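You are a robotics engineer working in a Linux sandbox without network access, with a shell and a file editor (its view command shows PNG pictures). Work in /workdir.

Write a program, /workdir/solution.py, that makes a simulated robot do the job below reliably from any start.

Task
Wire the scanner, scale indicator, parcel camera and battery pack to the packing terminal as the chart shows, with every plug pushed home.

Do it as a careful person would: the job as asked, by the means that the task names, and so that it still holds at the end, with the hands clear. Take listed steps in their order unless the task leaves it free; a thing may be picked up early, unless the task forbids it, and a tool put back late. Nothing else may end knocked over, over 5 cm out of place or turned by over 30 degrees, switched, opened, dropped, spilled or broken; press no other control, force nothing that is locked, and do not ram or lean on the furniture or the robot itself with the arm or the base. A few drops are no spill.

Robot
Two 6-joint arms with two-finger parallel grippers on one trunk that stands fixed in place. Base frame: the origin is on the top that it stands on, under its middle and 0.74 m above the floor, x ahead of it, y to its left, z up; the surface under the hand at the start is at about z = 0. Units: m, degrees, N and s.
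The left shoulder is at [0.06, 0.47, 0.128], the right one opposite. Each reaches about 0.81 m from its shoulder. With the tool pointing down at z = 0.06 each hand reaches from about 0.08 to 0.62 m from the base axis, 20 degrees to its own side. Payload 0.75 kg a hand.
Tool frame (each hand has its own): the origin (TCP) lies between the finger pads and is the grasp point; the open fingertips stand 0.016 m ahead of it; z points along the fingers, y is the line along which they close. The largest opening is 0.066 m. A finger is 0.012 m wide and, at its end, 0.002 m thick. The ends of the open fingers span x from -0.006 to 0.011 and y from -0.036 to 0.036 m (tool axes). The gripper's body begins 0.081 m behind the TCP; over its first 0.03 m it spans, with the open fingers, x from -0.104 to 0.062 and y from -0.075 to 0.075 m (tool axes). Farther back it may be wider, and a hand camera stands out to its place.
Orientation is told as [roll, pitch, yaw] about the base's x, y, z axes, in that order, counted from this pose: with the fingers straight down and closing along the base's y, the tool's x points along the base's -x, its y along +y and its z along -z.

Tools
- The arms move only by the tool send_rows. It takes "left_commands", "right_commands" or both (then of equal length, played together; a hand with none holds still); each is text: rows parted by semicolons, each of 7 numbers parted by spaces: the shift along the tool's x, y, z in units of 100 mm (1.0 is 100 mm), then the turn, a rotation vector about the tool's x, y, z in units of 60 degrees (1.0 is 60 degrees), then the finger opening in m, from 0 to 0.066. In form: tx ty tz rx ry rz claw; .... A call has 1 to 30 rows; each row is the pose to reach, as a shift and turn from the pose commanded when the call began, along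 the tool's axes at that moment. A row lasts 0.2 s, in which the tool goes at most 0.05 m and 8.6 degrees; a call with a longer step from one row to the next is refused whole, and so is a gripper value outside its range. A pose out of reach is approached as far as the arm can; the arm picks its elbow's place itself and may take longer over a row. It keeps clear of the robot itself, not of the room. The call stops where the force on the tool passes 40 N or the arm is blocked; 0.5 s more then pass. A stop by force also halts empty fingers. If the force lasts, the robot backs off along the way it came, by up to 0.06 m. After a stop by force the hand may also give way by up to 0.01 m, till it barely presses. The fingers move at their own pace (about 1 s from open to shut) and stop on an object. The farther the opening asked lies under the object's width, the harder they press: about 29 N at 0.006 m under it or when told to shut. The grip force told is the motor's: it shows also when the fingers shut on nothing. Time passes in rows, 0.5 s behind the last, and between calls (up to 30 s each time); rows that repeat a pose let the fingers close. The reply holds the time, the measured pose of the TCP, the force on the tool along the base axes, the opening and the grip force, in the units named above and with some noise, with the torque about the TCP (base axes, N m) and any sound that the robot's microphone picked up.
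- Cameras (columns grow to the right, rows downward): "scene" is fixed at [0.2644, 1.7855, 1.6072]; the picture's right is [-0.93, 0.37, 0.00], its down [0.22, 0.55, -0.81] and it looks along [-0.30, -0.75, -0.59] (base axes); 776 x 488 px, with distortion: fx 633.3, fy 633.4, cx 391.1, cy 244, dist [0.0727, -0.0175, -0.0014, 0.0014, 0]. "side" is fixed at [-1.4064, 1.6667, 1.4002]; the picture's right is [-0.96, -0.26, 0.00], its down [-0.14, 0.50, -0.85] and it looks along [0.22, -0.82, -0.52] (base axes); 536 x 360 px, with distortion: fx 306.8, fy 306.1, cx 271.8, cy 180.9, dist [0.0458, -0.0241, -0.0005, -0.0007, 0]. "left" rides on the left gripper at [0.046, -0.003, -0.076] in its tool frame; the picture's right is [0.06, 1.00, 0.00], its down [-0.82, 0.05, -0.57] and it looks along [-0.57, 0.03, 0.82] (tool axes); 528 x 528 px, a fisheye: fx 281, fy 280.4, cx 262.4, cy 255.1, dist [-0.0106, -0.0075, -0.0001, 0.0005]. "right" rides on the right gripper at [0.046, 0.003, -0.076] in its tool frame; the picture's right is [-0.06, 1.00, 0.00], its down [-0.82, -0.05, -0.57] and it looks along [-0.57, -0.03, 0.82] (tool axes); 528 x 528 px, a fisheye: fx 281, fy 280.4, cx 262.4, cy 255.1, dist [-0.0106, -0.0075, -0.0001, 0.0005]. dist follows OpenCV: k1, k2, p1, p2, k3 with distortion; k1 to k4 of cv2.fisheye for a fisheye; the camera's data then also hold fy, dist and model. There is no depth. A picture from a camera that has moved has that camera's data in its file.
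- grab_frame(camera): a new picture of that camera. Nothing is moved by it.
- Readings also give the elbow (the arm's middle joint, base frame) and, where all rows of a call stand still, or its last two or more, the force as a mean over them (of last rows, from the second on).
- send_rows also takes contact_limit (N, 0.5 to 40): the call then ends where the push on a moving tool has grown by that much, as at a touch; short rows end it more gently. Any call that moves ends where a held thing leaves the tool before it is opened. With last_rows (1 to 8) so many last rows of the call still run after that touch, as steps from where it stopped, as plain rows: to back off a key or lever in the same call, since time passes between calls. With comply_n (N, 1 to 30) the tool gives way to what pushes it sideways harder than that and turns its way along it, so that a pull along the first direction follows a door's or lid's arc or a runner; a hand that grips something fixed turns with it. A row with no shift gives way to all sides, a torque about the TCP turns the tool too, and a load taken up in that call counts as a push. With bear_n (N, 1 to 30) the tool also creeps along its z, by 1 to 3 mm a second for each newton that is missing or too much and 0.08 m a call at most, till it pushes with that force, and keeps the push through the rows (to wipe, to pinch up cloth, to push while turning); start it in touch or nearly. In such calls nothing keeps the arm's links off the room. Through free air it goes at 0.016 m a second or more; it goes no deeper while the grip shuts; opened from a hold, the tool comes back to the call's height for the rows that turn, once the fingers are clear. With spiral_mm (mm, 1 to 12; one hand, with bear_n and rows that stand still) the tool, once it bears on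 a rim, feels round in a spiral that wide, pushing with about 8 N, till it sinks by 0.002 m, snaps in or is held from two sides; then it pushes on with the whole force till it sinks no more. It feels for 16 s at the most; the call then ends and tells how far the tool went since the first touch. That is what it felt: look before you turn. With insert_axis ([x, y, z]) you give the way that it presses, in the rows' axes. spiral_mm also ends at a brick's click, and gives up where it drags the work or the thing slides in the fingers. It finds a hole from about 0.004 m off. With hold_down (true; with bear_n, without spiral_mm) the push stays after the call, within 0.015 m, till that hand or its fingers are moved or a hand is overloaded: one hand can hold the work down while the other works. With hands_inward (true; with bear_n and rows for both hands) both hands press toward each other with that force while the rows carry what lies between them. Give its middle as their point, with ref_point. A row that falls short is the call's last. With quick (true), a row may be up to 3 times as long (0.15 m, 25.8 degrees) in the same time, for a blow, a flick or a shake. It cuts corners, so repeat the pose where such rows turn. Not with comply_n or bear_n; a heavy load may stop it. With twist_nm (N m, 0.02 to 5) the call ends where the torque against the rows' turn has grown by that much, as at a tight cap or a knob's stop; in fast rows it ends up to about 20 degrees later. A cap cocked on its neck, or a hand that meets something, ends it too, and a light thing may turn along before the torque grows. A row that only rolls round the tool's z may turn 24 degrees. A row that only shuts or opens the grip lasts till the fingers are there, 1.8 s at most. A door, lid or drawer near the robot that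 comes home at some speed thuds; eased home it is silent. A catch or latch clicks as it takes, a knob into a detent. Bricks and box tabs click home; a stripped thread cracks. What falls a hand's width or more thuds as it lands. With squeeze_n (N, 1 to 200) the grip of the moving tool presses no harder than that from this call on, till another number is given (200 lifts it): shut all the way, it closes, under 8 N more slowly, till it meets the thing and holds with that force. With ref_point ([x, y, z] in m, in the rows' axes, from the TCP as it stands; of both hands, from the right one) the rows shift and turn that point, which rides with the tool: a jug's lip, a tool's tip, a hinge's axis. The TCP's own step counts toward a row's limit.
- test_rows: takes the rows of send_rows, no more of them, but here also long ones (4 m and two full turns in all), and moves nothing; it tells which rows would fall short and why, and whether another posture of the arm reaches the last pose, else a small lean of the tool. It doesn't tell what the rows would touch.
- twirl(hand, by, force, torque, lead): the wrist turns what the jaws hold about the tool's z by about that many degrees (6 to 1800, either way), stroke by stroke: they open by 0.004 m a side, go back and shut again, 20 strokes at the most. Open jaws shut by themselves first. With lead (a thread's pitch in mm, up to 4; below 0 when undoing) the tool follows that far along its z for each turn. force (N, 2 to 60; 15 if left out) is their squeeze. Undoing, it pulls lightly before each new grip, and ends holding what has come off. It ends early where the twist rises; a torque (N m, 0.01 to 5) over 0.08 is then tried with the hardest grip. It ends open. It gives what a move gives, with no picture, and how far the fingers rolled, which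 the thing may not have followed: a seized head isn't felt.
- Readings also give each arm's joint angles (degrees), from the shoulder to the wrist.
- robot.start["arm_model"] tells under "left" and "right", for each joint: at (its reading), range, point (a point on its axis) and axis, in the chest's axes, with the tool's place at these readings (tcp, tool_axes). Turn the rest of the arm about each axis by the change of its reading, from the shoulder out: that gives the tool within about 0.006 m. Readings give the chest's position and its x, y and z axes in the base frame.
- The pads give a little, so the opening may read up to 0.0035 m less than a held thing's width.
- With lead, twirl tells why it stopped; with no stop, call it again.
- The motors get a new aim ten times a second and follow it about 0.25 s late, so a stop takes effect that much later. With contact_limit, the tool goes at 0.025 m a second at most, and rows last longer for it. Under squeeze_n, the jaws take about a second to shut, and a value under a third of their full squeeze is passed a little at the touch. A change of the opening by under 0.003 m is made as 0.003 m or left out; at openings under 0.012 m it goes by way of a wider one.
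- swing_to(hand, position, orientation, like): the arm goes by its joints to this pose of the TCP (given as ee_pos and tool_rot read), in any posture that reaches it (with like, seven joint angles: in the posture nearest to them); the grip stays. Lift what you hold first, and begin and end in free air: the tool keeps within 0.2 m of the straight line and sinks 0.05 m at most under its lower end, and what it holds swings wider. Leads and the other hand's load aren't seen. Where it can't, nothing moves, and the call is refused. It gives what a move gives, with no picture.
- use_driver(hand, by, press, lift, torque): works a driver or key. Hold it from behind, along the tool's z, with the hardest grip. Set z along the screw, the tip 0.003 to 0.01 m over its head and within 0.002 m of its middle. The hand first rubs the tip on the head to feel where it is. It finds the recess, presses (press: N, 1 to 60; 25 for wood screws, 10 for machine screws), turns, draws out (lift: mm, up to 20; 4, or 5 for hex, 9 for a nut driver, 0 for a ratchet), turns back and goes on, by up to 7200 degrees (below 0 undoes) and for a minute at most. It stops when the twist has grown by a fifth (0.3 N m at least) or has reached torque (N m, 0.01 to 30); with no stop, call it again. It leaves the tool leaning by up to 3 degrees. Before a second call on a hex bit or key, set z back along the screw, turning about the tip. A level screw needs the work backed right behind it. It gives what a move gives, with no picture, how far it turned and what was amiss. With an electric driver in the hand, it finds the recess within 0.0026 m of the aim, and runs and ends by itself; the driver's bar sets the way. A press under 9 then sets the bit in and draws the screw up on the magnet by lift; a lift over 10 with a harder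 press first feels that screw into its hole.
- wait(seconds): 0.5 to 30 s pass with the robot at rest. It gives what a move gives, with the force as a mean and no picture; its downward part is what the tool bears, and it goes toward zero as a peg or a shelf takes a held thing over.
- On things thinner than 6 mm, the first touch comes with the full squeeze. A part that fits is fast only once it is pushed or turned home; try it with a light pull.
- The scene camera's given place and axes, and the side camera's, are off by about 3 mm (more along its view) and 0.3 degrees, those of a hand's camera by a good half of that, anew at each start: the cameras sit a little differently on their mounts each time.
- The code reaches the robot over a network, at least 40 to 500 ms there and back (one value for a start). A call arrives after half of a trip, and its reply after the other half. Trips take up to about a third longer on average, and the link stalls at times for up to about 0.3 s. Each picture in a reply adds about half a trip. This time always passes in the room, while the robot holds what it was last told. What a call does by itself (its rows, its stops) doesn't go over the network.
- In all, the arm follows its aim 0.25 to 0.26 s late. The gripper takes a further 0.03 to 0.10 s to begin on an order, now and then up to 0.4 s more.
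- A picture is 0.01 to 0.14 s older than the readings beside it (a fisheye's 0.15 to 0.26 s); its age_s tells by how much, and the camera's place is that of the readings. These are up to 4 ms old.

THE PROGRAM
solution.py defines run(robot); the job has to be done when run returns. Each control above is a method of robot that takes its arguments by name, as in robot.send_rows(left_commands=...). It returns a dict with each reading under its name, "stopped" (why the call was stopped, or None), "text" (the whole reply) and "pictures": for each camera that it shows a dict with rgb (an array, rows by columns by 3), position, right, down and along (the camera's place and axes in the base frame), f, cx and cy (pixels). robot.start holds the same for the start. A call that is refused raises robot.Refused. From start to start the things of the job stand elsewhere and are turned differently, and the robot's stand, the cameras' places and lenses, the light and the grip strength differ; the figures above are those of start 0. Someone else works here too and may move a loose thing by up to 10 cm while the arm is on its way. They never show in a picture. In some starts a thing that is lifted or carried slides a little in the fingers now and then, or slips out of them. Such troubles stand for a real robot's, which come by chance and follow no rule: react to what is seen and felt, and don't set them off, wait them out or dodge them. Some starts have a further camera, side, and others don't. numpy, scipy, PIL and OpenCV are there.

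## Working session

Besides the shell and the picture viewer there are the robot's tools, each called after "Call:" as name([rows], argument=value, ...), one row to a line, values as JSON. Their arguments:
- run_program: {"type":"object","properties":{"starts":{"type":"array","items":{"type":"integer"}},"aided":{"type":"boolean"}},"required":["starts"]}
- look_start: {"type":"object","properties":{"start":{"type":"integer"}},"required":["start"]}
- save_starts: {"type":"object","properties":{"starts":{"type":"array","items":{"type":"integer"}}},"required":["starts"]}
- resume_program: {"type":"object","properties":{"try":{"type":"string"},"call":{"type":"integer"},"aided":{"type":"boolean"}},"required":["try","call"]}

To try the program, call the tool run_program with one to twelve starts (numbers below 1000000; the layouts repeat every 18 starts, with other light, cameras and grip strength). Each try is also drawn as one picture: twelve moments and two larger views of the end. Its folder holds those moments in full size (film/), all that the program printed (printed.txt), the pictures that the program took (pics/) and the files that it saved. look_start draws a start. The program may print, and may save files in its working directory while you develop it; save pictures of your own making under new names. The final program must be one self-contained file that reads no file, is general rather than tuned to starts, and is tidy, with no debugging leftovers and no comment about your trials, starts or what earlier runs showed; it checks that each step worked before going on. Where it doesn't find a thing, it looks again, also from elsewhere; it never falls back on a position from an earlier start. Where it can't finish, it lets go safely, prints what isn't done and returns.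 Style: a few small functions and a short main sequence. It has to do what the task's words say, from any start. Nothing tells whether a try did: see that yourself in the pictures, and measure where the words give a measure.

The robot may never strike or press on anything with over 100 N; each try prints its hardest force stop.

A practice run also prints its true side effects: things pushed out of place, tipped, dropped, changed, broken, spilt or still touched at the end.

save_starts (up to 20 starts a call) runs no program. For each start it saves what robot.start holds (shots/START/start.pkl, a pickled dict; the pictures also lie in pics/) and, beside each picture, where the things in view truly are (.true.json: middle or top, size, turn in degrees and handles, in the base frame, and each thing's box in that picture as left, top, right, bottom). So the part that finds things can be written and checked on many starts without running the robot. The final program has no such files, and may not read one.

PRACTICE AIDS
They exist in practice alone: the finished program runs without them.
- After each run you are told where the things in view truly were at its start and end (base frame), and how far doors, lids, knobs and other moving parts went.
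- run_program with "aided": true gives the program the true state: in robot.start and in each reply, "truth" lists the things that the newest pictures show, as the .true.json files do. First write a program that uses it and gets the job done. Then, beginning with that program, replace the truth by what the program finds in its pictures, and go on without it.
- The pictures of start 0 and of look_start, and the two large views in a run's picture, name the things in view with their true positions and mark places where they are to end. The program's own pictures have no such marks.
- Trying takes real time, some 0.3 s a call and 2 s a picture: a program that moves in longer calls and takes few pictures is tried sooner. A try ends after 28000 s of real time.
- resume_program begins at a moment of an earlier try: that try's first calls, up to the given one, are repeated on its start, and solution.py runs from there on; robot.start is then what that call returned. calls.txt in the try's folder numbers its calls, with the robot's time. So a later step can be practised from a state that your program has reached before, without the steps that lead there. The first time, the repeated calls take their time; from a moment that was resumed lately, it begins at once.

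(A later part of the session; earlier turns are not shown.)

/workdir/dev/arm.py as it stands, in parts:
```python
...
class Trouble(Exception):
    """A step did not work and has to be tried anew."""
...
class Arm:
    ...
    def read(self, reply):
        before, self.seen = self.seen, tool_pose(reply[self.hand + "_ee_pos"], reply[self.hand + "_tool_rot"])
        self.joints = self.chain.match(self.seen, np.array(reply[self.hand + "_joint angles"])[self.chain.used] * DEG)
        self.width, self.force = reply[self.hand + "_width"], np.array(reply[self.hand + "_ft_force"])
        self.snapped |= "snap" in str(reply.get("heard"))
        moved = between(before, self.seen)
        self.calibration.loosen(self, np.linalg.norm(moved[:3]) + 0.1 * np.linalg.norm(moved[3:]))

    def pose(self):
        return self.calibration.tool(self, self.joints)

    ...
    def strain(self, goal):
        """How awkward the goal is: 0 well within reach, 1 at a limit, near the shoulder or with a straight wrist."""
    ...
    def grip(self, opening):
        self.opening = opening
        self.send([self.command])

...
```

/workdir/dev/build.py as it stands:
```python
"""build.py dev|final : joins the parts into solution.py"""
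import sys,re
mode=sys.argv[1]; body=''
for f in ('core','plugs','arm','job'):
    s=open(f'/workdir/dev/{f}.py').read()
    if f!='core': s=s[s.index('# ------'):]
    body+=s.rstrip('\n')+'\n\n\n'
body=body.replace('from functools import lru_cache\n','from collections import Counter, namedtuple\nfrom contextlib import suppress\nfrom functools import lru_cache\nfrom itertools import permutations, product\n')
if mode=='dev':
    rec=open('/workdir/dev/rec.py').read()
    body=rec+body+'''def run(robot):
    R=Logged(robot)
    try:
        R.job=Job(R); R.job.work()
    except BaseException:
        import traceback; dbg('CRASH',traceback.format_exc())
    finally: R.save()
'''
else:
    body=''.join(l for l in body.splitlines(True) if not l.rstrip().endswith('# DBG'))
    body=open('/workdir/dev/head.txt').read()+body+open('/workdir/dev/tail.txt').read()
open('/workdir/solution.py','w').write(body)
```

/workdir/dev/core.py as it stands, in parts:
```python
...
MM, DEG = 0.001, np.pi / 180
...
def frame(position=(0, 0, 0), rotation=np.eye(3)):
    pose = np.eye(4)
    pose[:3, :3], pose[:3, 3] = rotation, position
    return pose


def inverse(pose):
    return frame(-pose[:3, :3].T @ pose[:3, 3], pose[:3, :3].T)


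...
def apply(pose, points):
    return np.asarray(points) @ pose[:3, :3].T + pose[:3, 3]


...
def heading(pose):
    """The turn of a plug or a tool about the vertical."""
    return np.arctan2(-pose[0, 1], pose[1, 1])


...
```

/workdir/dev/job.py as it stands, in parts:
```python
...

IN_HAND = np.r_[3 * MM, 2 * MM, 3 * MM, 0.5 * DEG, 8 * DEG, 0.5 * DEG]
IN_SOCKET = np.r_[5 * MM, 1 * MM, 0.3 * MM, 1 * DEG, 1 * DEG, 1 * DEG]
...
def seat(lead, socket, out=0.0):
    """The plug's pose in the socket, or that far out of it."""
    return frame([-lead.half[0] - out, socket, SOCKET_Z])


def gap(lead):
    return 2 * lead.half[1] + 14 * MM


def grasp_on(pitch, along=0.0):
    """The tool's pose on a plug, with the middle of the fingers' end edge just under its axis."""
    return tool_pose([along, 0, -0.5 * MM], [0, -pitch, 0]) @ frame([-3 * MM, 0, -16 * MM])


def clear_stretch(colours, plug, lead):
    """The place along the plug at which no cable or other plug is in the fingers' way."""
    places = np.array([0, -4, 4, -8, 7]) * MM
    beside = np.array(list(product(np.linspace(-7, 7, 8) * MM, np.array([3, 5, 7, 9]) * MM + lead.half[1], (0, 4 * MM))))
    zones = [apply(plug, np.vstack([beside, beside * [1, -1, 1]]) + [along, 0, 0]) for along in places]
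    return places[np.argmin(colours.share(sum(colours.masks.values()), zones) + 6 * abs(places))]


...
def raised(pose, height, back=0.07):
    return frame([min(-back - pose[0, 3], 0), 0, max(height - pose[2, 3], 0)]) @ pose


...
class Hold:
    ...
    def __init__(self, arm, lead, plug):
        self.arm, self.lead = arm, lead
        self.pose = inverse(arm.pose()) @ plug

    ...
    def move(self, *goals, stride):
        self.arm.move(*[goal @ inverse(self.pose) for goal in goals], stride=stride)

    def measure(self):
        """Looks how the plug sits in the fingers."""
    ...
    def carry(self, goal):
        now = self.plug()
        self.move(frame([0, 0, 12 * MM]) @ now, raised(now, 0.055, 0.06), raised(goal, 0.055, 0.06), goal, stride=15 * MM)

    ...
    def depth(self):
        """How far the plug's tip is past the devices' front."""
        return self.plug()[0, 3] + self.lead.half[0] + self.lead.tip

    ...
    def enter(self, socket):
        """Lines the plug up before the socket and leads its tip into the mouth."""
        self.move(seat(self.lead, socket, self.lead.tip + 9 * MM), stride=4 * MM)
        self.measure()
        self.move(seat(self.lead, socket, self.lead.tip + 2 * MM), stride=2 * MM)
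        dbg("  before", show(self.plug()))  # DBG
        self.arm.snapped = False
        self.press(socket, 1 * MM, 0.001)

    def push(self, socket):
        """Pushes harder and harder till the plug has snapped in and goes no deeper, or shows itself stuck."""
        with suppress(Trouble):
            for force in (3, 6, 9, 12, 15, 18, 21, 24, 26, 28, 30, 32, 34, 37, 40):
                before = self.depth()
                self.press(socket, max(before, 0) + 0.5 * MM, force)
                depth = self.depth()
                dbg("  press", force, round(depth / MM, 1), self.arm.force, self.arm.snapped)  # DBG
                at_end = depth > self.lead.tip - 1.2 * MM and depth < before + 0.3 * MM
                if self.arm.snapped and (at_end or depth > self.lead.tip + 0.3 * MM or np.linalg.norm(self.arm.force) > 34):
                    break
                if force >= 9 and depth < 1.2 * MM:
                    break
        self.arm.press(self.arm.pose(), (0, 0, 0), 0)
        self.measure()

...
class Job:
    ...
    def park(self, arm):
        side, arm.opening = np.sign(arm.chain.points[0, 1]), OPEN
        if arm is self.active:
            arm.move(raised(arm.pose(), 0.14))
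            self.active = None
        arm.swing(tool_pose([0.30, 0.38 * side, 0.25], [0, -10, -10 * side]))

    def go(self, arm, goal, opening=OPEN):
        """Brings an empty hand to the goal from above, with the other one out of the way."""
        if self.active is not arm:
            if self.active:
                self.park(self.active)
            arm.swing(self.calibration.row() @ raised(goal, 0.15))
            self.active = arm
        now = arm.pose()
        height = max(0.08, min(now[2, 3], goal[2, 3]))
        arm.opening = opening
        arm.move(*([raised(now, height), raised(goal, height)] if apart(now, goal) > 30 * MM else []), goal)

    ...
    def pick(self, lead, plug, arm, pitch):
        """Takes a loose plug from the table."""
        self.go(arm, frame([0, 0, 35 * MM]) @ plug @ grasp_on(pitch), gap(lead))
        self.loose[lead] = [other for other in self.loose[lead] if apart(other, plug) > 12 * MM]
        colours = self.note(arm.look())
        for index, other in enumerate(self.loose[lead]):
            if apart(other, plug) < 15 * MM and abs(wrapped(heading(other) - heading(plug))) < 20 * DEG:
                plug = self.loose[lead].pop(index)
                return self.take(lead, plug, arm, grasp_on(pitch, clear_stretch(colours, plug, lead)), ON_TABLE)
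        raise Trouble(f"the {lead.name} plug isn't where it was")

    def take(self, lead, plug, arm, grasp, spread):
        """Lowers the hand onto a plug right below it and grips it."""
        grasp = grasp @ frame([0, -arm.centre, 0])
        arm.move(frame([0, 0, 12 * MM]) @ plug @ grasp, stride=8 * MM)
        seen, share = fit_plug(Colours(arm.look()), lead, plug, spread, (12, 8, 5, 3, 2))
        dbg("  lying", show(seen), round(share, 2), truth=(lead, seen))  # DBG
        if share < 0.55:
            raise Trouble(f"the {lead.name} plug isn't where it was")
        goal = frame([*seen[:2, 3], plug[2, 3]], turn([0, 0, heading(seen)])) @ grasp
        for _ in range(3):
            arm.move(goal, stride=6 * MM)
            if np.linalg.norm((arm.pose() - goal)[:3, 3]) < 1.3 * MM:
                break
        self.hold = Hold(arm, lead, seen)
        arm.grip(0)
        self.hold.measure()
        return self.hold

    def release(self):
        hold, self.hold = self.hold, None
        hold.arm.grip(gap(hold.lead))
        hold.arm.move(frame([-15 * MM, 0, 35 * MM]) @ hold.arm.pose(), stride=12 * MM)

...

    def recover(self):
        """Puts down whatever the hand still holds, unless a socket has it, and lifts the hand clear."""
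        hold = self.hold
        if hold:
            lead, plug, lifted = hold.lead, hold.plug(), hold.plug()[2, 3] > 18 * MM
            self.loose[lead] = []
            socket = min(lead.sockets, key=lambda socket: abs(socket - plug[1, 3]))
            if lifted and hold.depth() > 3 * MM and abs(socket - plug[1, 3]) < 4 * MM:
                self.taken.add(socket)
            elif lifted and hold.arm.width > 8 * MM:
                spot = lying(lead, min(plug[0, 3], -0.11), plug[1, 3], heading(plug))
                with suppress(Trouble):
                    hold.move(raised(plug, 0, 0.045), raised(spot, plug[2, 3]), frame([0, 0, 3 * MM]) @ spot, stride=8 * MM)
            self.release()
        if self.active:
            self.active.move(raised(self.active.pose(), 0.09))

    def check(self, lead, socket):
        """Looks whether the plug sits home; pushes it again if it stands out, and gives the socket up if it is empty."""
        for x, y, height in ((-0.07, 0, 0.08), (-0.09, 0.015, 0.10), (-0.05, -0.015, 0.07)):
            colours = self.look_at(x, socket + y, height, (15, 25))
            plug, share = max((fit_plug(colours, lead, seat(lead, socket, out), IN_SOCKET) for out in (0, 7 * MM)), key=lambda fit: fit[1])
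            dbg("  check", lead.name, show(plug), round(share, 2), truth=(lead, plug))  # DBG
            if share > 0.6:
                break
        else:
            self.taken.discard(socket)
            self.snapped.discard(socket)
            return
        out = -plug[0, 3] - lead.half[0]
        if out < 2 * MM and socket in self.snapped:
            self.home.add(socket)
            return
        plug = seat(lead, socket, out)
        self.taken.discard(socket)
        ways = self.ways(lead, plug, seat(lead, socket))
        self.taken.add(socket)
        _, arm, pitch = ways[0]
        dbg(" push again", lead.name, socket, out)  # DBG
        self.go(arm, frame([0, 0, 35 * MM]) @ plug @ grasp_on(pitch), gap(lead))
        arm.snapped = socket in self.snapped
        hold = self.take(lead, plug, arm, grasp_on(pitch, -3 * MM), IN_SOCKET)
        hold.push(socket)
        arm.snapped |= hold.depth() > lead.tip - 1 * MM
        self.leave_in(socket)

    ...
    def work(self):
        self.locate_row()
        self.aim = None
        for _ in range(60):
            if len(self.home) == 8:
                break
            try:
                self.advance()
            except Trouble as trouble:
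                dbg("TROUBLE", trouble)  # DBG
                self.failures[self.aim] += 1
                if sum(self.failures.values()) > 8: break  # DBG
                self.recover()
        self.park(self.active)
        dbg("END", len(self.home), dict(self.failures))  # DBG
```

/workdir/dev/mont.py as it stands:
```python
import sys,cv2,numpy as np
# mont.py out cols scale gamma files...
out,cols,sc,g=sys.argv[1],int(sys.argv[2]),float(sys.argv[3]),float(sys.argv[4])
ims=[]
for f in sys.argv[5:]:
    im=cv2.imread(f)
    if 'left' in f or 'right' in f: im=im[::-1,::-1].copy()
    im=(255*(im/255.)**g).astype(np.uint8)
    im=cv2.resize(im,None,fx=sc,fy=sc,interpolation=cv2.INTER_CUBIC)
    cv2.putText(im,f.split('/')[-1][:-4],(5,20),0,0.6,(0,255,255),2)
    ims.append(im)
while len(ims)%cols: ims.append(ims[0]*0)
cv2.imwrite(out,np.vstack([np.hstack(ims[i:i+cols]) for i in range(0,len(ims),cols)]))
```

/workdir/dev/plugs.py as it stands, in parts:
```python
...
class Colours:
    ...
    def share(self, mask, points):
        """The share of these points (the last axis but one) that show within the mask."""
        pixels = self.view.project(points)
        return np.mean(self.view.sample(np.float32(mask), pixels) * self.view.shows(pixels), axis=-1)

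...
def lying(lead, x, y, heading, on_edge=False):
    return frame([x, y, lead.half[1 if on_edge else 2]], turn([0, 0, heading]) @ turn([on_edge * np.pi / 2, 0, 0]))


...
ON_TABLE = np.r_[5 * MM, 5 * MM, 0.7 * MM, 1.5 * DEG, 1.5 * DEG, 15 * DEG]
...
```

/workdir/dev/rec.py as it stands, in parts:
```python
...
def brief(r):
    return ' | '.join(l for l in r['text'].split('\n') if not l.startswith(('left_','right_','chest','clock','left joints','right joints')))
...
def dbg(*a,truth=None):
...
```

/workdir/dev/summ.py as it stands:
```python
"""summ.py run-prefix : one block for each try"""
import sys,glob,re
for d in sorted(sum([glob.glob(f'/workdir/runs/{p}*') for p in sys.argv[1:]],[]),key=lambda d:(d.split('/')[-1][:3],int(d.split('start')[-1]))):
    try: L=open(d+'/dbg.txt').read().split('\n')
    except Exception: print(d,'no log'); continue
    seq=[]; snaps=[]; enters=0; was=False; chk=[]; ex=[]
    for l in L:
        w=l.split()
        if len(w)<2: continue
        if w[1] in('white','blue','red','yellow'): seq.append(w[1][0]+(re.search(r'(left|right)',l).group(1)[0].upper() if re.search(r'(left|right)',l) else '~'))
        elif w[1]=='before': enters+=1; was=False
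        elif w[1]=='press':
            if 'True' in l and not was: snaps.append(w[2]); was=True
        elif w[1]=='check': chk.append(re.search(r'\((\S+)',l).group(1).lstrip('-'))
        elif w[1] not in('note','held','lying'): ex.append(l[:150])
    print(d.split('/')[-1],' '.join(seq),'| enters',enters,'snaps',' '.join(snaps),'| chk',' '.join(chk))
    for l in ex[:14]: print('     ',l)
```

Call:
run_program(starts=[1,2,3,4,5,7])

```text
start 1: the program ran to its end; ended at 340 s after 266 calls; force stops 1, the hardest at 40 N; side effects: none; picture: runs/016_start1/film.png
truly, at the start (base frame, m): yellow lead middle [0.246, 0.325, 0.003]; yellow plug middle [0.365, 0.313, 0.006], turned -117.0 degrees; yellow plug middle [0.326, 0.237, 0.006], turned -117.0 degrees; white lead middle [0.272, 0.052, 0.004]; white plug middle [0.34, 0.154, 0.006], turned -56.0 degrees; white plug middle [0.388, 0.082, 0.006], turned -53.0 degrees; blue lead middle [0.32, -0.004, 0.003]; blue plug middle [0.439, 0.021, 0.007], turned -99.0 degrees; blue plug middle [0.425, -0.064, 0.007], turned -99.0 degrees; red lead middle [0.24, -0.189, 0.003]; red plug middle [0.346, -0.133, 0.007], turned -84.0 degrees; red plug middle [0.356, -0.218, 0.007], turned -84.0 degrees; long divider strip middle [0.336, -0.35, 0.033], turned -90.0 degrees; short divider strip middle [0.38, -0.35, 0.033], turned -90.0 degrees; long divider strip middle [0.292, -0.35, 0.033], turned -90.0 degrees; short divider strip middle [0.424, -0.35, 0.033], turned -90.0 degrees
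truly, at the end (base frame, m): yellow lead middle [0.362, 0.215, 0.02]; yellow plug middle [0.457, 0.335, 0.032], turned -89.0 degrees; yellow plug middle [0.457, 0.095, 0.032], turned -90.0 degrees; white lead middle [0.348, 0.185, 0.015]; white plug middle [0.46, 0.235, 0.032], turned -90.0 degrees; white plug middle [0.46, 0.145, 0.032], turned -90.0 degrees; blue lead middle [0.348, -0.049, 0.015]; blue plug middle [0.459, -0.005, 0.032], turned -90.0 degrees; blue plug middle [0.459, -0.095, 0.032], turned -90.0 degrees; red lead middle [0.362, -0.074, 0.02]; red plug middle [0.458, 0.045, 0.032], turned -90.0 degrees; red plug middle [0.458, -0.195, 0.032], turned -90.0 degrees; long divider strip middle [0.292, -0.35, 0.033], turned -90.0 degrees; long divider strip middle [0.336, -0.35, 0.033], turned -90.0 degrees; short divider strip middle [0.38, -0.35, 0.033], turned -90.0 degrees; strip stand middle [0.358, -0.35, 0.011], turned -90.0 degrees

start 2: the program ran to its end; ended at 414 s after 296 calls; force stops 1, the hardest at 40 N; side effects: none; picture: runs/016_start2/film.png
truly, at the start (base frame, m): yellow lead middle [0.279, 0.344, 0.003]; yellow plug middle [0.397, 0.357, 0.006], turned -105.0 degrees; yellow plug middle [0.375, 0.274, 0.006], turned -105.0 degrees; white lead middle [0.306, 0.121, 0.003]; white plug middle [0.413, 0.179, 0.006], turned -82.0 degrees; white plug middle [0.425, 0.094, 0.006], turned -82.0 degrees; blue lead middle [0.268, -0.013, 0.003]; blue plug middle [0.383, 0.028, 0.007], turned -92.0 degrees; blue plug middle [0.38, -0.058, 0.007], turned -91.0 degrees; red lead middle [0.268, -0.073, 0.004]; red plug middle [0.374, -0.019, 0.007], turned -86.0 degrees; red plug middle [0.383,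 -0.104, 0.007], turned -84.0 degrees; long divider strip middle [0.336, -0.35, 0.033], turned -90.0 degrees; short divider strip middle [0.38, -0.35, 0.033], turned -90.0 degrees; long divider strip middle [0.292, -0.35, 0.033], turned -90.0 degrees; short divider strip middle [0.424, -0.35, 0.033], turned -90.0 degrees
truly, at the end (base frame, m): yellow lead middle [0.362, 0.215, 0.021]; yellow plug middle [0.457, 0.335, 0.032], turned -90.0 degrees; yellow plug middle [0.457, 0.095, 0.032], turned -90.0 degrees; white lead middle [0.348, 0.191, 0.015]; white plug middle [0.46, 0.235, 0.032], turned -90.0 degrees; white plug middle [0.46, 0.145, 0.032], turned -90.0 degrees; blue lead middle [0.348, -0.052, 0.015]; blue plug middle [0.459, -0.005, 0.032], turned -90.0 degrees; blue plug middle [0.459, -0.095, 0.032], turned -90.0 degrees; red lead middle [0.362, -0.076, 0.02]; red plug middle [0.458, 0.045, 0.032], turned -90.0 degrees; long divider strip middle [0.292, -0.35, 0.033], turned -90.0 degrees; long divider strip middle [0.336, -0.35, 0.033], turned -90.0 degrees; short divider strip middle [0.38, -0.35, 0.033], turned -90.0 degrees; strip stand middle [0.358, -0.35, 0.011], turned -90.0 degrees; short divider strip middle [0.424, -0.35, 0.033], turned -90.0 degrees

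start 3: the program ran to its end; ended at 307 s after 251 calls; force stops 0; side effects: none; picture: runs/016_start3/film.png
truly, at the start (base frame, m): yellow lead middle [0.28, 0.267, 0.003]; yellow plug middle [0.374, 0.34, 0.006], turned -73.0 degrees; yellow plug middle [0.399, 0.259, 0.006], turned -74.0 degrees; white lead middle [0.269, 0.22, 0.005]; white plug middle [0.391, 0.194, 0.006], turned -119.0 degrees; white plug middle [0.342, 0.129, 0.006], turned -118.0 degrees; blue lead middle [0.325, -0.013, 0.003]; blue plug middle [0.416, 0.067, 0.007], turned -70.0 degrees; blue plug middle [0.446, -0.014, 0.007], turned -70.0 degrees; red lead middle [0.231, -0.174, 0.003]; red plug middle [0.329, -0.105, 0.007], turned -76.0 degrees; red plug middle [0.35, -0.189, 0.007], turned -76.0 degrees; wiring chart middle [0.686, 0.011, 0.165], turned -91.0 degrees; long divider strip middle [0.336, -0.35, 0.033], turned -90.0 degrees; short divider strip middle [0.38, -0.35, 0.033], turned -90.0 degrees; long divider strip middle [0.292, -0.35, 0.033], turned -90.0 degrees
truly, at the end (base frame, m): yellow lead middle [0.362, 0.216, 0.02]; yellow plug middle [0.457, 0.335, 0.032], turned -90.0 degrees; yellow plug middle [0.457, 0.095, 0.032], turned -90.0 degrees; white lead middle [0.348, 0.185, 0.015]; white plug middle [0.46, 0.235, 0.032], turned -90.0 degrees; white plug middle [0.46, 0.145, 0.032], turned -90.0 degrees; blue lead middle [0.348, -0.049, 0.015]; blue plug middle [0.459, -0.005, 0.032], turned -90.0 degrees; blue plug middle [0.459, -0.095, 0.032], turned -90.0 degrees; red lead middle [0.363, -0.074, 0.02]; red plug middle [0.458, 0.045, 0.032], turned -90.0 degrees; red plug middle [0.458, -0.195, 0.032], turned -90.0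 degrees; long divider strip middle [0.292, -0.35, 0.033], turned -90.0 degrees; long divider strip middle [0.336, -0.35, 0.033], turned -90.0 degrees; short divider strip middle [0.38, -0.35, 0.033], turned -90.0 degrees; strip stand middle [0.358, -0.35, 0.011], turned -90.0 degrees

start 4: the program ran to its end; ended at 372 s after 282 calls; force stops 3, the hardest at 40 N; side effects: white lead is still touched; picture: runs/016_start4/film.png
truly, at the start (base frame, m): yellow lead middle [0.209, 0.226, 0.004]; yellow plug middle [0.329, 0.221, 0.006], turned -112.0 degrees; yellow plug middle [0.293, 0.143, 0.006], turned -114.0 degrees; white lead middle [0.317, 0.207, 0.003]; white plug middle [0.439, 0.205, 0.006], turned -111.0 degrees; white plug middle [0.408, 0.125, 0.006], turned -112.0 degrees; blue lead middle [0.24, 0.037, 0.003]; blue plug middle [0.361, 0.049, 0.007], turned -105.0 degrees; blue plug middle [0.338, -0.034, 0.007], turned -105.0 degrees; red lead middle [0.306, -0.08, 0.003]; red plug middle [0.427, -0.064, 0.007], turned -107.0 degrees; red plug middle [0.402, -0.147, 0.007], turned -107.0 degrees; long divider strip middle [0.336, -0.35, 0.033], turned -90.0 degrees; short divider strip middle [0.38, -0.35, 0.033], turned -90.0 degrees; long divider strip middle [0.292, -0.35, 0.033], turned -90.0 degrees; short divider strip middle [0.424, -0.35, 0.033], turned -90.0 degrees
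truly, at the end (base frame, m): yellow lead middle [0.327, 0.171, 0.012]; yellow plug middle [0.37, 0.326, 0.008], turned -37.0 degrees; yellow plug middle [0.457, 0.095, 0.032], turned -90.0 degrees; white lead middle [0.387, 0.258, 0.022]; white plug middle [0.46, 0.236, 0.032], turned -92.0 degrees; white plug middle [0.46, 0.145, 0.032], turned -91.0 degrees; blue lead middle [0.348, -0.045, 0.015]; blue plug middle [0.459, -0.005, 0.032], turned -91.0 degrees; blue plug middle [0.459, -0.095, 0.032], turned -90.0 degrees; red lead middle [0.363, -0.078, 0.02]; red plug middle [0.458, 0.045, 0.032], turned -90.0 degrees; red plug middle [0.458, -0.195, 0.032], turned -90.0 degrees; long divider strip middle [0.292, -0.35, 0.033], turned -90.0 degrees; long divider strip middle [0.336, -0.35, 0.033], turned -90.0 degrees; short divider strip middle [0.38, -0.35, 0.033], turned -90.0 degrees; strip stand middle [0.358, -0.35, 0.011], turned -90.0 degrees

start 5: the program ran to its end; ended at 335 s after 259 calls; force stops 0; side effects: none; picture: runs/016_start5/film.png
truly, at the start (base frame, m): yellow lead middle [0.299, 0.444, 0.003]; yellow plug middle [0.417, 0.463, 0.006], turned -102.0 degrees; yellow plug middle [0.399, 0.379, 0.006], turned -102.0 degrees; white lead middle [0.243, 0.109, 0.004]; white plug middle [0.348, 0.175, 0.006], turned -83.0 degrees; white plug middle [0.362, 0.081, 0.006], turned -78.0 degrees; blue lead middle [0.319, 0.058, 0.003]; blue plug middle [0.409, 0.131, 0.007], turned -79.0 degrees; blue plug middle [0.446, 0.051, 0.007], turned -72.0 degrees; red lead middle [0.294, -0.118, 0.003]; red plug middle [0.399, -0.061, 0.007], turned -83.0 degrees; red plug middle [0.41, -0.146, 0.007], turned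 -83.0 degrees; long divider strip middle [0.292, -0.25, 0.033], turned -90.0 degrees; long divider strip middle [0.336, -0.25, 0.033], turned -90.0 degrees; short divider strip middle [0.38, -0.25, 0.033], turned -90.0 degrees; strip stand middle [0.358, -0.25, 0.011], turned -90.0 degrees
truly, at the end (base frame, m): yellow lead middle [0.384, 0.339, 0.021]; yellow plug middle [0.457, 0.435, 0.032], turned -91.0 degrees; yellow plug middle [0.457, 0.195, 0.032], turned -91.0 degrees; white lead middle [0.374, 0.332, 0.022]; white plug middle [0.46, 0.335, 0.032], turned -90.0 degrees; white plug middle [0.46, 0.245, 0.032], turned -90.0 degrees; blue lead middle [0.348, 0.051, 0.015]; blue plug middle [0.459, 0.095, 0.032], turned -90.0 degrees; blue plug middle [0.459, 0.005, 0.032], turned -90.0 degrees; red lead middle [0.363, 0.026, 0.02]; red plug middle [0.458, 0.145, 0.032], turned -90.0 degrees; red plug middle [0.458, -0.095, 0.033], turned -90.0 degrees; ink carton middle [0.358, -0.45, 0.025], turned -90.0 degrees; long divider strip middle [0.292, -0.25, 0.033], turned -90.0 degrees; long divider strip middle [0.336, -0.25, 0.033], turned -90.0 degrees; short divider strip middle [0.38, -0.25, 0.033], turned -90.0 degrees

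start 7: the program ran to its end; ended at 348 s after 264 calls; force stops 0; side effects: none; picture: runs/016_start7/film.png
truly, at the start (base frame, m): yellow lead middle [0.316, 0.368, 0.003]; yellow plug middle [0.436, 0.369, 0.006], turned -110.0 degrees; yellow plug middle [0.406, 0.289, 0.006], turned -110.0 degrees; white lead middle [0.249, 0.156, 0.003]; white plug middle [0.363, 0.199, 0.006], turned -90.0 degrees; white plug middle [0.362, 0.113, 0.006], turned -90.0 degrees; blue lead middle [0.274, 0.051, 0.003]; blue plug middle [0.395, 0.05, 0.007], turned -111.0 degrees; blue plug middle [0.364, -0.03, 0.007], turned -111.0 degrees; red lead middle [0.347, -0.251, 0.003]; red plug middle [0.443, -0.185, 0.007], turned -73.0 degrees; red plug middle [0.468, -0.267, 0.007], turned -73.0 degrees; wiring chart middle [0.668, 0.071, 0.165], turned -93.0 degrees; long divider strip middle [0.292, -0.35, 0.033], turned -90.0 degrees; long divider strip middle [0.336, -0.35, 0.033], turned -90.0 degrees; short divider strip middle [0.38, -0.35, 0.033], turned -90.0 degrees
truly, at the end (base frame, m): yellow lead middle [0.362, 0.215, 0.02]; yellow plug middle [0.457, 0.335, 0.032], turned -90.0 degrees; yellow plug middle [0.457, 0.095, 0.032], turned -90.0 degrees; white lead middle [0.348, 0.188, 0.015]; white plug middle [0.46, 0.235, 0.032], turned -90.0 degrees; white plug middle [0.46, 0.145, 0.032], turned -90.0 degrees; blue lead middle [0.348, -0.048, 0.015]; blue plug middle [0.459, -0.005, 0.032], turned -90.0 degrees; blue plug middle [0.459, -0.095, 0.032], turned -90.0 degrees; red lead middle [0.363, -0.072, 0.02]; red plug middle [0.458, 0.045, 0.032], turned -90.0 degrees; red plug middle [0.458, -0.195, 0.032], turned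 -90.0 degrees; long divider strip middle [0.292, -0.35, 0.033], turned -90.0 degrees; long divider strip middle [0.336, -0.35, 0.033], turned -90.0 degrees; short divider strip middle [0.38, -0.35, 0.033], turned -90.0 degrees; strip stand middle [0.358, -0.35, 0.011], turned -90.0 degrees
```

```bash
cd /workdir; python dev/summ.py 016; tail -25 runs/016_start4/dbg.txt | cut -c1-200; grep -E "^[0-9]+ (white|blue|red|yellow)" runs/016_start4/dbg.txt
```

```text
016_start1 bL bR wL wL yL yL rR rR wL | enters 8 snaps 24 26 21 18 18 18 18 24 | chk 14.9 14.5 15.6 14.5 15.1 15.3 15.0 14.7
      103    !! send_rows None stopped in row 4 (left hand): the force on the tool passed its limit at 40 N (the readings are from after the stop); the comm
      109 TROUBLE the white plug isnt where it was 
      266 END 8 {0.165: 1} 
016_start2 wL wL yL yL rR bR r~ r~ bR rL | enters 8 snaps 21 18 21 21 24 18 21 | chk 15.1 14.7 18.9 15.2 14.6 15.1 15.4 15.0 14.8
      179  aside (-105.0 -5.0 6.5 | 0 0 0) 0.0 0.17093155919066594 right 22 
      181 TROUBLE the red plug isnt where it was 
      184  aside (-105.0 -5.0 6.5 | 0 0 0) 0.0 0.16535091820497216 right 22 
      218    !! send_rows None stopped in row 3 (right hand): the force on the tool passed its limit at 40 N (the readings are from after the stop); the com
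      259  push again blue -0.075 0.003911656963041226 
      296 END 8 {-0.025: 1} 
016_start3 bR bL wL yL yL wL rR rR | enters 8 snaps 21 18 15 18 18 18 18 12 | chk 15.0 14.7 15.2 14.8 15.3 15.4 15.3 15.0
      251 END 8 {} 
016_start4 wL wL bL rR rL yL yL rR bR bR yL | enters 12 snaps 15 21 24 15 24 12 15 | chk 
      94    !! send_rows None stopped in row 3 (left hand): the force on the tool passed its limit at 40 N (the readings are from after the stop); the comma
      129 TROUBLE the red plug isnt where it was 
      153    !! send_rows None stopped in row 4 (left hand): the force on the tool passed its limit at 40 N (the readings are from after the stop); the comm
      159 TROUBLE the yellow plug isnt where it was 
      188 TROUBLE the blue plug isnt where it was 
      242    !! send_rows None stopped in row 3 (left hand): the force on the tool passed its limit at 40 N (the readings are from after the stop); the comm
      280 TROUBLE the yellow plug doesnt go into its socket 
      282 CRASH Traceback (most recent call last):
        File "solution.py", line 1103, in work
        File "solution.py", line 1090, in advance
          return self.wire(lead, plug, self.aim, aside)
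        File "solution.py", line 1034, in wire
        File "solution.py", line 846, in plug_in
          raise Trouble(f"the {self.lead.name} plug doesnt go into its socket")
016_start5 bL bL wL wL yL yL rL rR wL rR | enters 8 snaps 18 18 24 18 18 24 18 21 | chk 14.5 14.9 15.4 15.2 15.3 15.3 14.9 14.7
      102 TROUBLE the white plug isnt where it was 
      182 TROUBLE the red plug isnt where it was 
      259 END 8 {0.165: 1, -0.265: 1} 
016_start7 bL bR wL wL yL yL bR rR rR rR yL | enters 8 snaps 18 18 18 18 18 12 26 18 | chk 14.8 14.5 15.0 14.9 15.1 15.4 15.4 15.0
      55 TROUBLE the blue plug isnt where it was 
      133 TROUBLE the yellow plug isnt where it was 
      186 TROUBLE the red plug isnt where it was 
      264 END 8 {-0.165: 1, 0.025: 1, -0.265: 1} 
During handling of the above exception, another exception occurred:

Traceback (most recent call last):
  File "solution.py", line 1116, in run
    R.job=Job(R); R.job.work()
                  ~~~~~~~~~~^^
  File "solution.py", line 1108, in work
    self.recover()
    ~~~~~~~~~~~~^^
  File "solution.py", line 1050, in recover
    self.release()
    ~~~~~~~~~~~~^^
  File "solution.py", line 977, in release
    hold.arm.grip(gap(hold.lead))
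    ~~~~~~~~~~~~~^^^^^^^^^^^^^^^^
  File "solution.py", line 694, in grip
    self.send([self.command])
    ~~~~~~~~~^^^^^^^^^^^^^^^^
  File "solution.py", line 660, in send
    self.call(self.robot.send_rows, commands[-1], **{self.hand + "_commands": text})
    ~~~~~~~~~^^^^^^^^^^^^^^^^^^^^^^^^^^^^^^^^^^^^^^^^^^^^^^^^^^^^^^^^^^^^^^^^^^^^^^^
  File "solution.py", line 652, in call
    raise Trouble(f"the {self.hand} arm stopped: {reply[stopped] or out of reach}")
<run_path>.Trouble: the left arm stopped: out of reach
 
24 white (-35.3 136.1 6.0 | 0 0 -21) 0.165 False [(0.0, left, 22), (0.29, left, 30)] 
47 white (-67.1 57.9 6.0 | 0 0 -23) 0.075 False [(0.0, left, 22), (0.2, left, 30)] 
72 blue (-113.3 -20.9 7.0 | 0 0 -15) -0.075 False [(0.0, left, 22), (0.2, left, 30)] 
98 red (-70.3 -216.6 6.5 | 0 0 -17) -0.265 False [(0.1, right, 22), (0.3, right, 30)] 
124 red (-45.1 -134.4 6.5 | 0 0 -17) -0.025 False [(0.3, left, 30), (0.45, right, 38)] 
130 yellow (-178.9 73.4 6.0 | 0 0 -24) 0.025 False [(0.0, left, 22), (0.2, left, 30)] 
157 yellow (-143.0 150.0 6.0 | 0 0 -21) 0.265 False [(0.0, left, 22), (0.28, left, 30)] 
160 red (-44.1 -136.2 6.5 | 0 0 7) -0.025 False [(0.55, right, 38), (0.69, right, 30)] 
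186 blue (-136.1 -103.6 7.0 | 0 0 -15) -0.165 False [(0.0, right, 22), (0.2, right, 30)] 
189 blue (-117.1 -136.6 7.0 | 0 0 -38) -0.165 False [(0.0, right, 22), (0.2, right, 30)] 
212 yellow (-133.3 157.2 6.0 | 0 0 34) 0.265 False [(0.1, left, 22), (0.3, left, 30)] 
```

```bash
cd /workdir; awk '$1>=212 && $1<=282' runs/016_start4/dbg.txt | grep -v press | cut -c1-130| head -30; ls runs/016_start4/pics | grep png | tail -16 | tr '\n' ' '; P=runs/016_start4/pics; python dev/mont.py view/a.png 3 0.8 0.7 $(ls $P/*.png | tail -16 | sed -n '1p;2p;3p;4p;5p;16p')
```

```text
212 yellow (-133.3 157.2 6.0 | 0 0 34) 0.265 False [(0.1, left, 22), (0.3, left, 30)] 
217   note {y: [-133,158@38], w: [], b: [], r: []} 
219   lying (-132.9 157.7 6.6 | -1 1 38) 0.85 
224   held (-7.8 -0.9 0.5 | 1 -21 0) 0.85 plug (-132.2 157.7 6.0 | -1 -1 37) 0.0171 
226   held (-7.9 -0.9 0.7 | 1 -21 0) 0.88 plug (-40.7 258.2 27.9 | -1 -0 -0) 0.0168 
228   held (-8.0 -0.9 0.7 | 1 -21 0) 0.91 plug (-34.1 259.3 29.3 | -0 0 -0) 0.0168 
229   before (-27.7 259.9 30.1 | -0 0 -1) 
242    !! send_rows None stopped in row 3 (left hand): the force on the tool passed its limit at 40 N (the readings are from after
244   held (-5.3 -1.0 0.4 | 0 -23 -0) 0.91 plug (-23.2 257.3 33.7 | -0 1 -0) 0.0168 
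246   held (-5.4 -1.0 0.6 | 0 -23 -0) 0.9 plug (-27.7 260.4 38.3 | -1 -1 -1) 0.0168 
247   before (-24.3 260.0 37.3 | -0 -1 -1) 
253   held (-5.3 -1.0 0.5 | 0 -23 -0) 0.91 plug (-23.5 259.0 34.6 | -1 -0 0) 0.0168 
255   held (-5.4 -1.0 0.6 | 0 -23 -0) 0.91 plug (-30.8 262.0 35.6 | -0 -1 -0) 0.0168 
256   before (-26.2 261.2 32.5 | -0 -0 -0) 
262   held (-5.3 -1.0 0.4 | 0 -23 -0) 0.9 plug (-23.1 260.4 33.8 | -0 -0 -0) 0.0168 
264   held (-5.4 -0.9 0.5 | 0 -23 -0) 0.9 plug (-31.7 262.9 33.7 | -0 -0 -0) 0.0168 
265   before (-27.6 262.2 32.5 | -0 -0 -0) 
271   held (-5.3 -1.0 0.5 | 0 -23 -0) 0.9 plug (-23.0 261.1 33.4 | -0 -0 -0) 0.0168 
273   held (-5.3 -0.9 0.4 | 1 -23 -0) 0.9 plug (-31.3 263.2 33.4 | -0 0 -0) 0.0168 
274   before (-26.3 262.3 31.5 | -0 0 -0) 
280   held (-5.3 -1.0 0.5 | 0 -23 -0) 0.91 plug (-23.4 261.7 32.0 | -0 -0 0) 0.0168 
280 TROUBLE the yellow plug doesnt go into its socket 
282 CRASH Traceback (most recent call last):
234_right.png 244_right.png 252_left.png 254_left.png 260_left.png 262_left.png 264_left.png 281_left.png 283_left.png 291_left.png 293_left.png 301_left.png 303_left.png 310_left.png 312_left.png 320_left.png 
```

View /workdir/view/a.png

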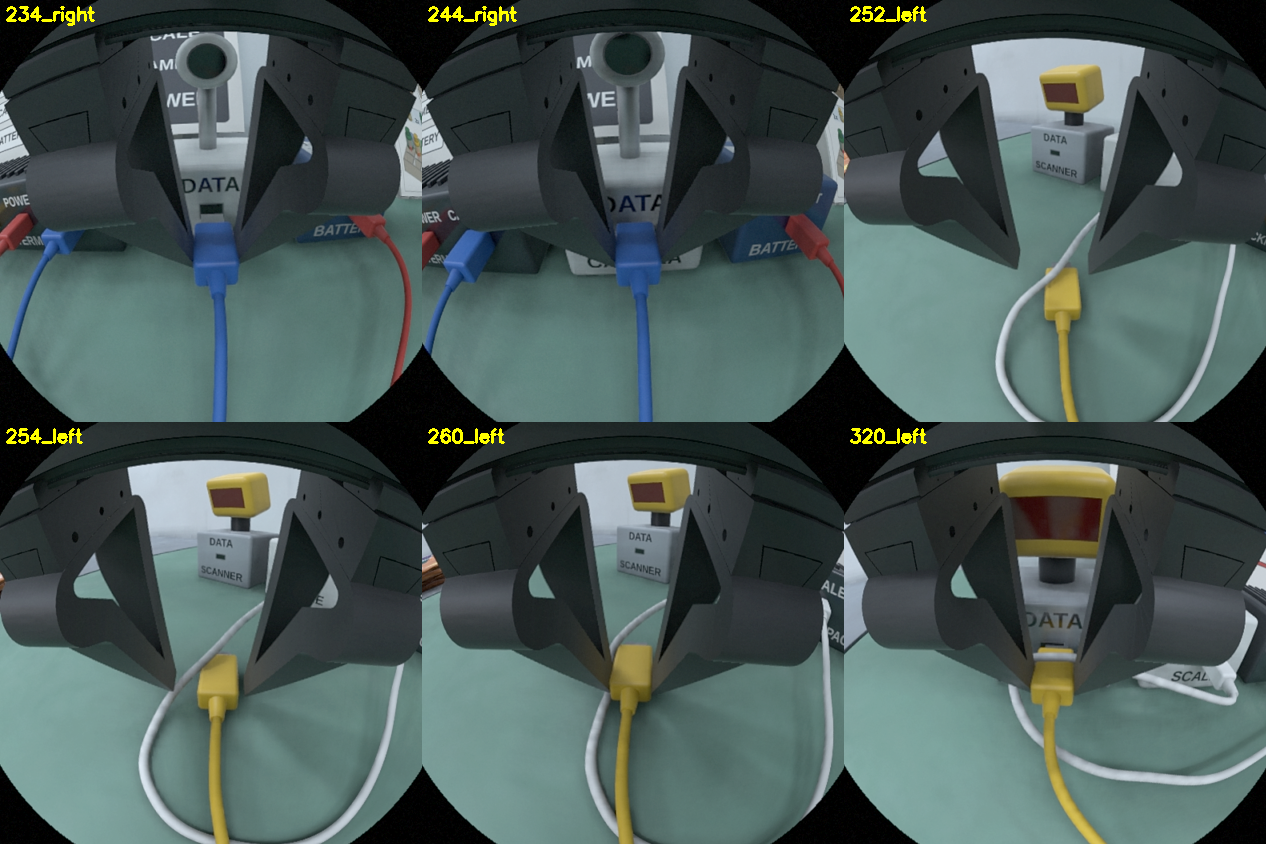

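```bash
cd /workdir; python - <<'E'
import pickle,sys
sys.path.insert(0,'dev')
from rec import brief
L=pickle.load(open('runs/016_start4/log.pkl','rb'))
for i in (242,280,281,282):
    n,k,r=L[i]; print(i,n,brief(r)[:500],r.get('left_joint angles'),r.get('left_ft_force'),r.get('left_ee_pos'))
for i in range(224,243):
    n,k,r=L[i]; print(i,r.get('left_ft_force'),end='; ')
E
echo; awk '$1>=205 && $1<=222' runs/016_start2/dbg.txt | cut -c1-130;  awk '$1>=85 && $1<=96' runs/016_start4/dbg.txt | cut -c1-130
```

```text
242 send_rows stops so far: 3, the hardest at 40 N | stopped in row 3 (left hand): the force on the tool passed its limit at 40 N (the readings are from after the stop); the commanded pose is now the measured one [25.0, 7.8, 0.0, 119.6, -16.3, 33.7, 35.1] [-1.3, -0.3, -0.9] [0.4402, 0.3266, 0.0492]
280 grab_frame taken None None None
281 send_rows stops so far: 3, the hardest at 40 N [32.9, -1.6, 0.0, 137.6, -29.4, 25.6, 55.3] [7.0, -8.5, 5.2] [0.3604, 0.3261, 0.0316]
282 send_rows left hand out of reach, approached as far as the arm can: row 1 (row 1: the arm can't take that pose from this posture; short by 0.0 m and 3.0 degrees) | stops so far: 3, the hardest at 40 N [33.8, -1.6, 0.0, 137.2, -29.3, 25.1, 55.2] [1.9, -5.5, -1.7] [0.3609, 0.3187, 0.0338]
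224 None; 225 [-7.8, 1.7, 1.8]; 226 None; 227 [-8.9, 0.0, 0.4]; 228 None; 229 [-8.5, -0.2, -0.2]; 230 [-9.2, -0.9, -0.9]; 231 [-7.6, -2.2, 0.3]; 232 [-11.2, -1.3, 3.0]; 233 [-16.5, -0.8, 4.4]; 234 [-18.8, -1.3, 2.5]; 235 [-22.1, -0.4, 4.8]; 236 [-23.8, -2.0, 2.7]; 237 [-29.3, 0.1, 1.9]; 238 [-29.4, 0.0, 3.7]; 239 [-34.3, 0.7, 2.5]; 240 [-36.0, 1.6, 3.7]; 241 [-35.7, -0.4, 4.2]; 242 [-1.3, -0.3, -0.9]; 
206   held (-1.1 -0.5 -1.4 | 0 -21 -1) 0.93 plug (-43.7 -76.1 31.9 | 0 -1 -0) 0.0168 
208   held (-1.0 -0.5 -1.5 | -0 -22 -0) 0.93 plug (-36.9 -76.0 32.1 | -0 0 -0) 0.0168 
209   before (-30.2 -74.7 31.6 | -0 0 -0) 
211   press 3 2.9 [-13.5 -14.8  -0.2] False 
212   press 6 4.6 [-7.2 -1.   3. ] False 
213   press 9 7.1 [-18.8 -14.   -0.6] False 
214   press 12 8.0 [-21.8 -14.5  -0.1] False 
215   press 15 8.4 [-28.  -18.2   0. ] False 
216   press 18 8.7 [-21.5  -7.2   0.7] False 
217   press 21 9.5 [-25.3  -6.1   1.5] False 
218    !! send_rows None stopped in row 3 (right hand): the force on the tool passed its limit at 40 N (the readings are from afte
220   held (-0.8 -0.5 -1.6 | -0 -22 -0) 0.94 plug (-18.7 -74.6 32.3 | 0 0 0) 0.0168 
222 red (-112.0 -9.4 6.5 | 0 0 50) -0.025 False [(0.1, left, 22), (0.3, left, 30)] 
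86   press 3 2.3 [-11.2  15.1  -1.7] False 
87   press 6 4.0 [-15.4  12.7  -0.8] False 
88   press 9 6.6 [-18.6  15.2  -1.1] False 
89   press 12 7.3 [-22.9  17.8  -1.7] False 
90   press 15 8.4 [-19.5   6.7   1.7] False 
91   press 18 8.8 [-25.8  13.4   0.9] False 
92   press 21 11.6 [-26.8  12.9  -1.4] False 
93   press 24 13.3 [-30.2  15.    1.4] True 
94    !! send_rows None stopped in row 3 (left hand): the force on the tool passed its limit at 40 N (the readings are from after 
96   held (0.6 -0.9 -0.6 | -0 -19 -0) 0.88 plug (-15.0 -74.9 31.7 | -0 -2 0) 0.0168 
```

```bash
cd /workdir/dev; cat > pstat.py <<'E'
import sys,glob,collections
ok=collections.defaultdict(list); bad=collections.defaultdict(list)
for f in sum([glob.glob(f'/workdir/runs/{p}*/dbg.txt') for p in sys.argv[1:]],[]):
    cur=None
    for l in open(f):
        w=l.split()
        if len(w)<2: continue
        if w[1]=='before': cur=[]
        elif w[1]=='press' and cur is not None: cur.append((int(w[2]),float(w[3])))
        elif w[1]=='held' and cur:
            x=float(l.split('plug (')[1].split()[0])
            for F,d in cur: (ok if x>-20.5 else bad)[F].append(d)
            cur=None
for F in sorted(ok): print(F,len(ok[F]),sorted(ok[F])[:4],'| bad',len(bad[F]),sorted(bad[F])[-6:])
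E
python pstat.py 015 016; python - <<'E'
s=open('job.py').read()
s=s.replace('''def clear_stretch(colours, plug, lead):
    """The place along the plug at which no cable or other plug is in the fingers' way."""
    places = np.array([0, -4, 4, -8, 7]) * MM
    beside = np.array(list(product(np.linspace(-7, 7, 8) * MM, np.array([3, 5, 7, 9]) * MM + lead.half[1], (0, 4 * MM))))
    zones = [apply(plug, np.vstack([beside, beside * [1, -1, 1]]) + [along, 0, 0]) for along in places]
    return places[np.argmin(colours.share(sum(colours.masks.values()), zones) + 6 * abs(places))]
''','''def beside(colours, lead, plug, start, end):
    """The share of the strips to both sides of this stretch of the plug that cables or other plugs take up."""
    sides = np.outer((-1, 1), np.array([3, 5, 7, 9]) * MM + lead.half[1]).ravel()
    strips = list(product(np.linspace(start, end, 16), sides, (0, 4 * MM)))
    return colours.share(sum(colours.masks.values()), [apply(plug, strips)])[0]
''')
s=s.replace('''                plug = self.loose[lead].pop(index)
                return self.take(lead, plug, arm, grasp_on(pitch, clear_stretch(colours, plug, lead)), ON_TABLE)
        raise Trouble(f"the {lead.name} plug isn't where it was")
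''','''                plug = self.loose[lead].pop(index)
                break
        else:
            raise Moved(f"the {lead.name} plug isn't where it was")
        places = sorted(np.array([0, -4, 4, -8, 7]) * MM, key=lambda x: beside(colours, lead, plug, x - 7 * MM, x + 7 * MM) + 6 * abs(x))
        along = places[self.failures[self.aim] % 3]
        hold = self.take(lead, plug, arm, grasp_on(pitch, along), ON_TABLE)
        drawn_back = hold.plug() @ frame([-40 * MM, 0, 2 * MM])
        dbg("  beside", along, beside(colours, lead, plug, along, lead.half[0] + lead.tip))  # DBG
        if beside(colours, lead, plug, along, lead.half[0] + lead.tip) > 0.02 and arm.strain(drawn_back @ inverse(hold.pose)) < 1.2:
            dbg(" draws back")  # DBG
            hold.move(drawn_back, stride=8 * MM)  # from under a cable that may lie across it
        return hold
''')
s=s.replace('''        if share < 0.55:
            raise Trouble(f"the {lead.name} plug isn't where it was")''','''        if share < 0.55:
            raise Trouble(f"the {lead.name} plug isn't seen well")''')
s=s.replace('''IN_HAND = np''','''class Moved(Trouble):
    """A loose plug lies elsewhere than it did."""


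IN_HAND = np''')
s=s.replace('''        self.move(seat(self.lead, socket, self.lead.tip + 9 * MM), stride=4 * MM)
        self.measure()
        self.move(seat(self.lead, socket, self.lead.tip + 2 * MM), stride=2 * MM)
''','''        before = seat(self.lead, socket, self.lead.tip + 9 * MM)
        for _ in range(3):
            self.move(before, stride=4 * MM)
            self.measure()
            if np.linalg.norm((self.plug() - before)[:3, 3]) < 3.5 * MM:
                break
        else:
            raise Trouble(f"the {self.lead.name} lead is caught")
        self.move(seat(self.lead, socket, self.lead.tip + 2 * MM), stride=2 * MM)
''')
s=s.replace("if force >= 9 and depth < 1.2 * MM:","if force >= 9 and depth < (0.5 + force / 8) * MM:")
i=s.index('    def recover(self'); j=s.index('    def check(self')
s=s[:i]+'''    def recover(self):
        """Puts down whatever the hand still holds, unless a socket has it, and takes the hand away."""
        hold = self.hold
        if hold:
            lead, plug, lifted = hold.lead, hold.plug(), hold.plug()[2, 3] > 18 * MM
            self.loose[lead] = []
            socket = min(lead.sockets, key=lambda socket: abs(socket - plug[1, 3]))
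            if lifted and hold.depth() > 3 * MM and abs(socket - plug[1, 3]) < 4 * MM:
                self.taken.add(socket)
            elif lifted and hold.arm.width > 8 * MM:
                with suppress(Trouble):
                    hold.move(raised(plug, 0, 0.045), stride=8 * MM)
                    hold.carry(frame([0, 0, 3 * MM]) @ hold.origin)
            with suppress(Trouble):
                self.release()
        if self.active:
            self.park(self.active)

'''+s[j:]
s=s.replace('''        self.arm, self.lead = arm, lead
''','''        self.arm, self.lead, self.origin = arm, lead, lying(lead, min(plug[0, 3], -0.07), plug[1, 3], heading(plug))
''')
s=s.replace('''        hold.arm.grip(gap(hold.lead))
        hold.arm.move(frame([-15''','''        with suppress(Trouble):
            hold.arm.grip(gap(hold.lead))
        hold.arm.move(frame([-15''')
s=s.replace('''            arm.move(raised(arm.pose(), 0.14))
            self.active = None
''','''            with suppress(Trouble):
                arm.move(raised(arm.pose(), 0.14, 0), raised(arm.pose(), 0.14))
            self.active = None
'''.replace("raised(arm.pose(), 0.14, 0), ",""))
s=s.replace('''            except Trouble as trouble:
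                dbg("TROUBLE", trouble)  # DBG
                self.failures''','''            except Moved:
                dbg("  moved")  # DBG
                continue
            except Trouble as trouble:
                dbg("TROUBLE", trouble)  # DBG
                self.failures''')
s=s.replace("        self.park(self.active)\n        dbg(\"END\"","        if self.active:\n            self.park(self.active)\n        dbg(\"END\"")
open('job.py','w').write(s)
s=open('summ.py').read()
s=s.replace("('note','held','lying')","('note','held','lying','beside','moved')").replace("ex.append(l[:150])","ex.append(l[:150] if 'passed its limit' not in l else l[:4]+' force stop')")
open('summ.py','w').write(s)
E
cd ..; python dev/build.py dev; python -c "import solution"
```

```text
3 62 [0.6, 0.8, 0.8, 0.9] | bad 5 [0.9, 1.0, 1.1, 1.1, 1.4]
6 62 [0.6, 1.0, 1.1, 1.4] | bad 5 [0.9, 1.0, 1.1, 1.1, 1.3]
9 62 [2.3, 2.4, 2.4, 2.6] | bad 5 [0.9, 1.0, 1.1, 1.1, 1.3]
12 62 [3.8, 4.0, 4.1, 4.1] | bad 1 [1.3]
15 62 [4.4, 4.6, 4.8, 5.0] | bad 1 [1.4]
18 58 [4.8, 5.4, 5.5, 5.8] | bad 1 [1.4]
20 4 [6.1, 8.1, 9.4, 10.4] | bad 0 []
21 30 [5.2, 6.1, 6.6, 8.3] | bad 1 [1.4]
22 1 [6.7] | bad 0 []
24 16 [8.6, 8.8, 9.2, 9.2] | bad 1 [2.3]
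26 7 [10.5, 10.7, 10.7, 13.6] | bad 1 [2.4]
```

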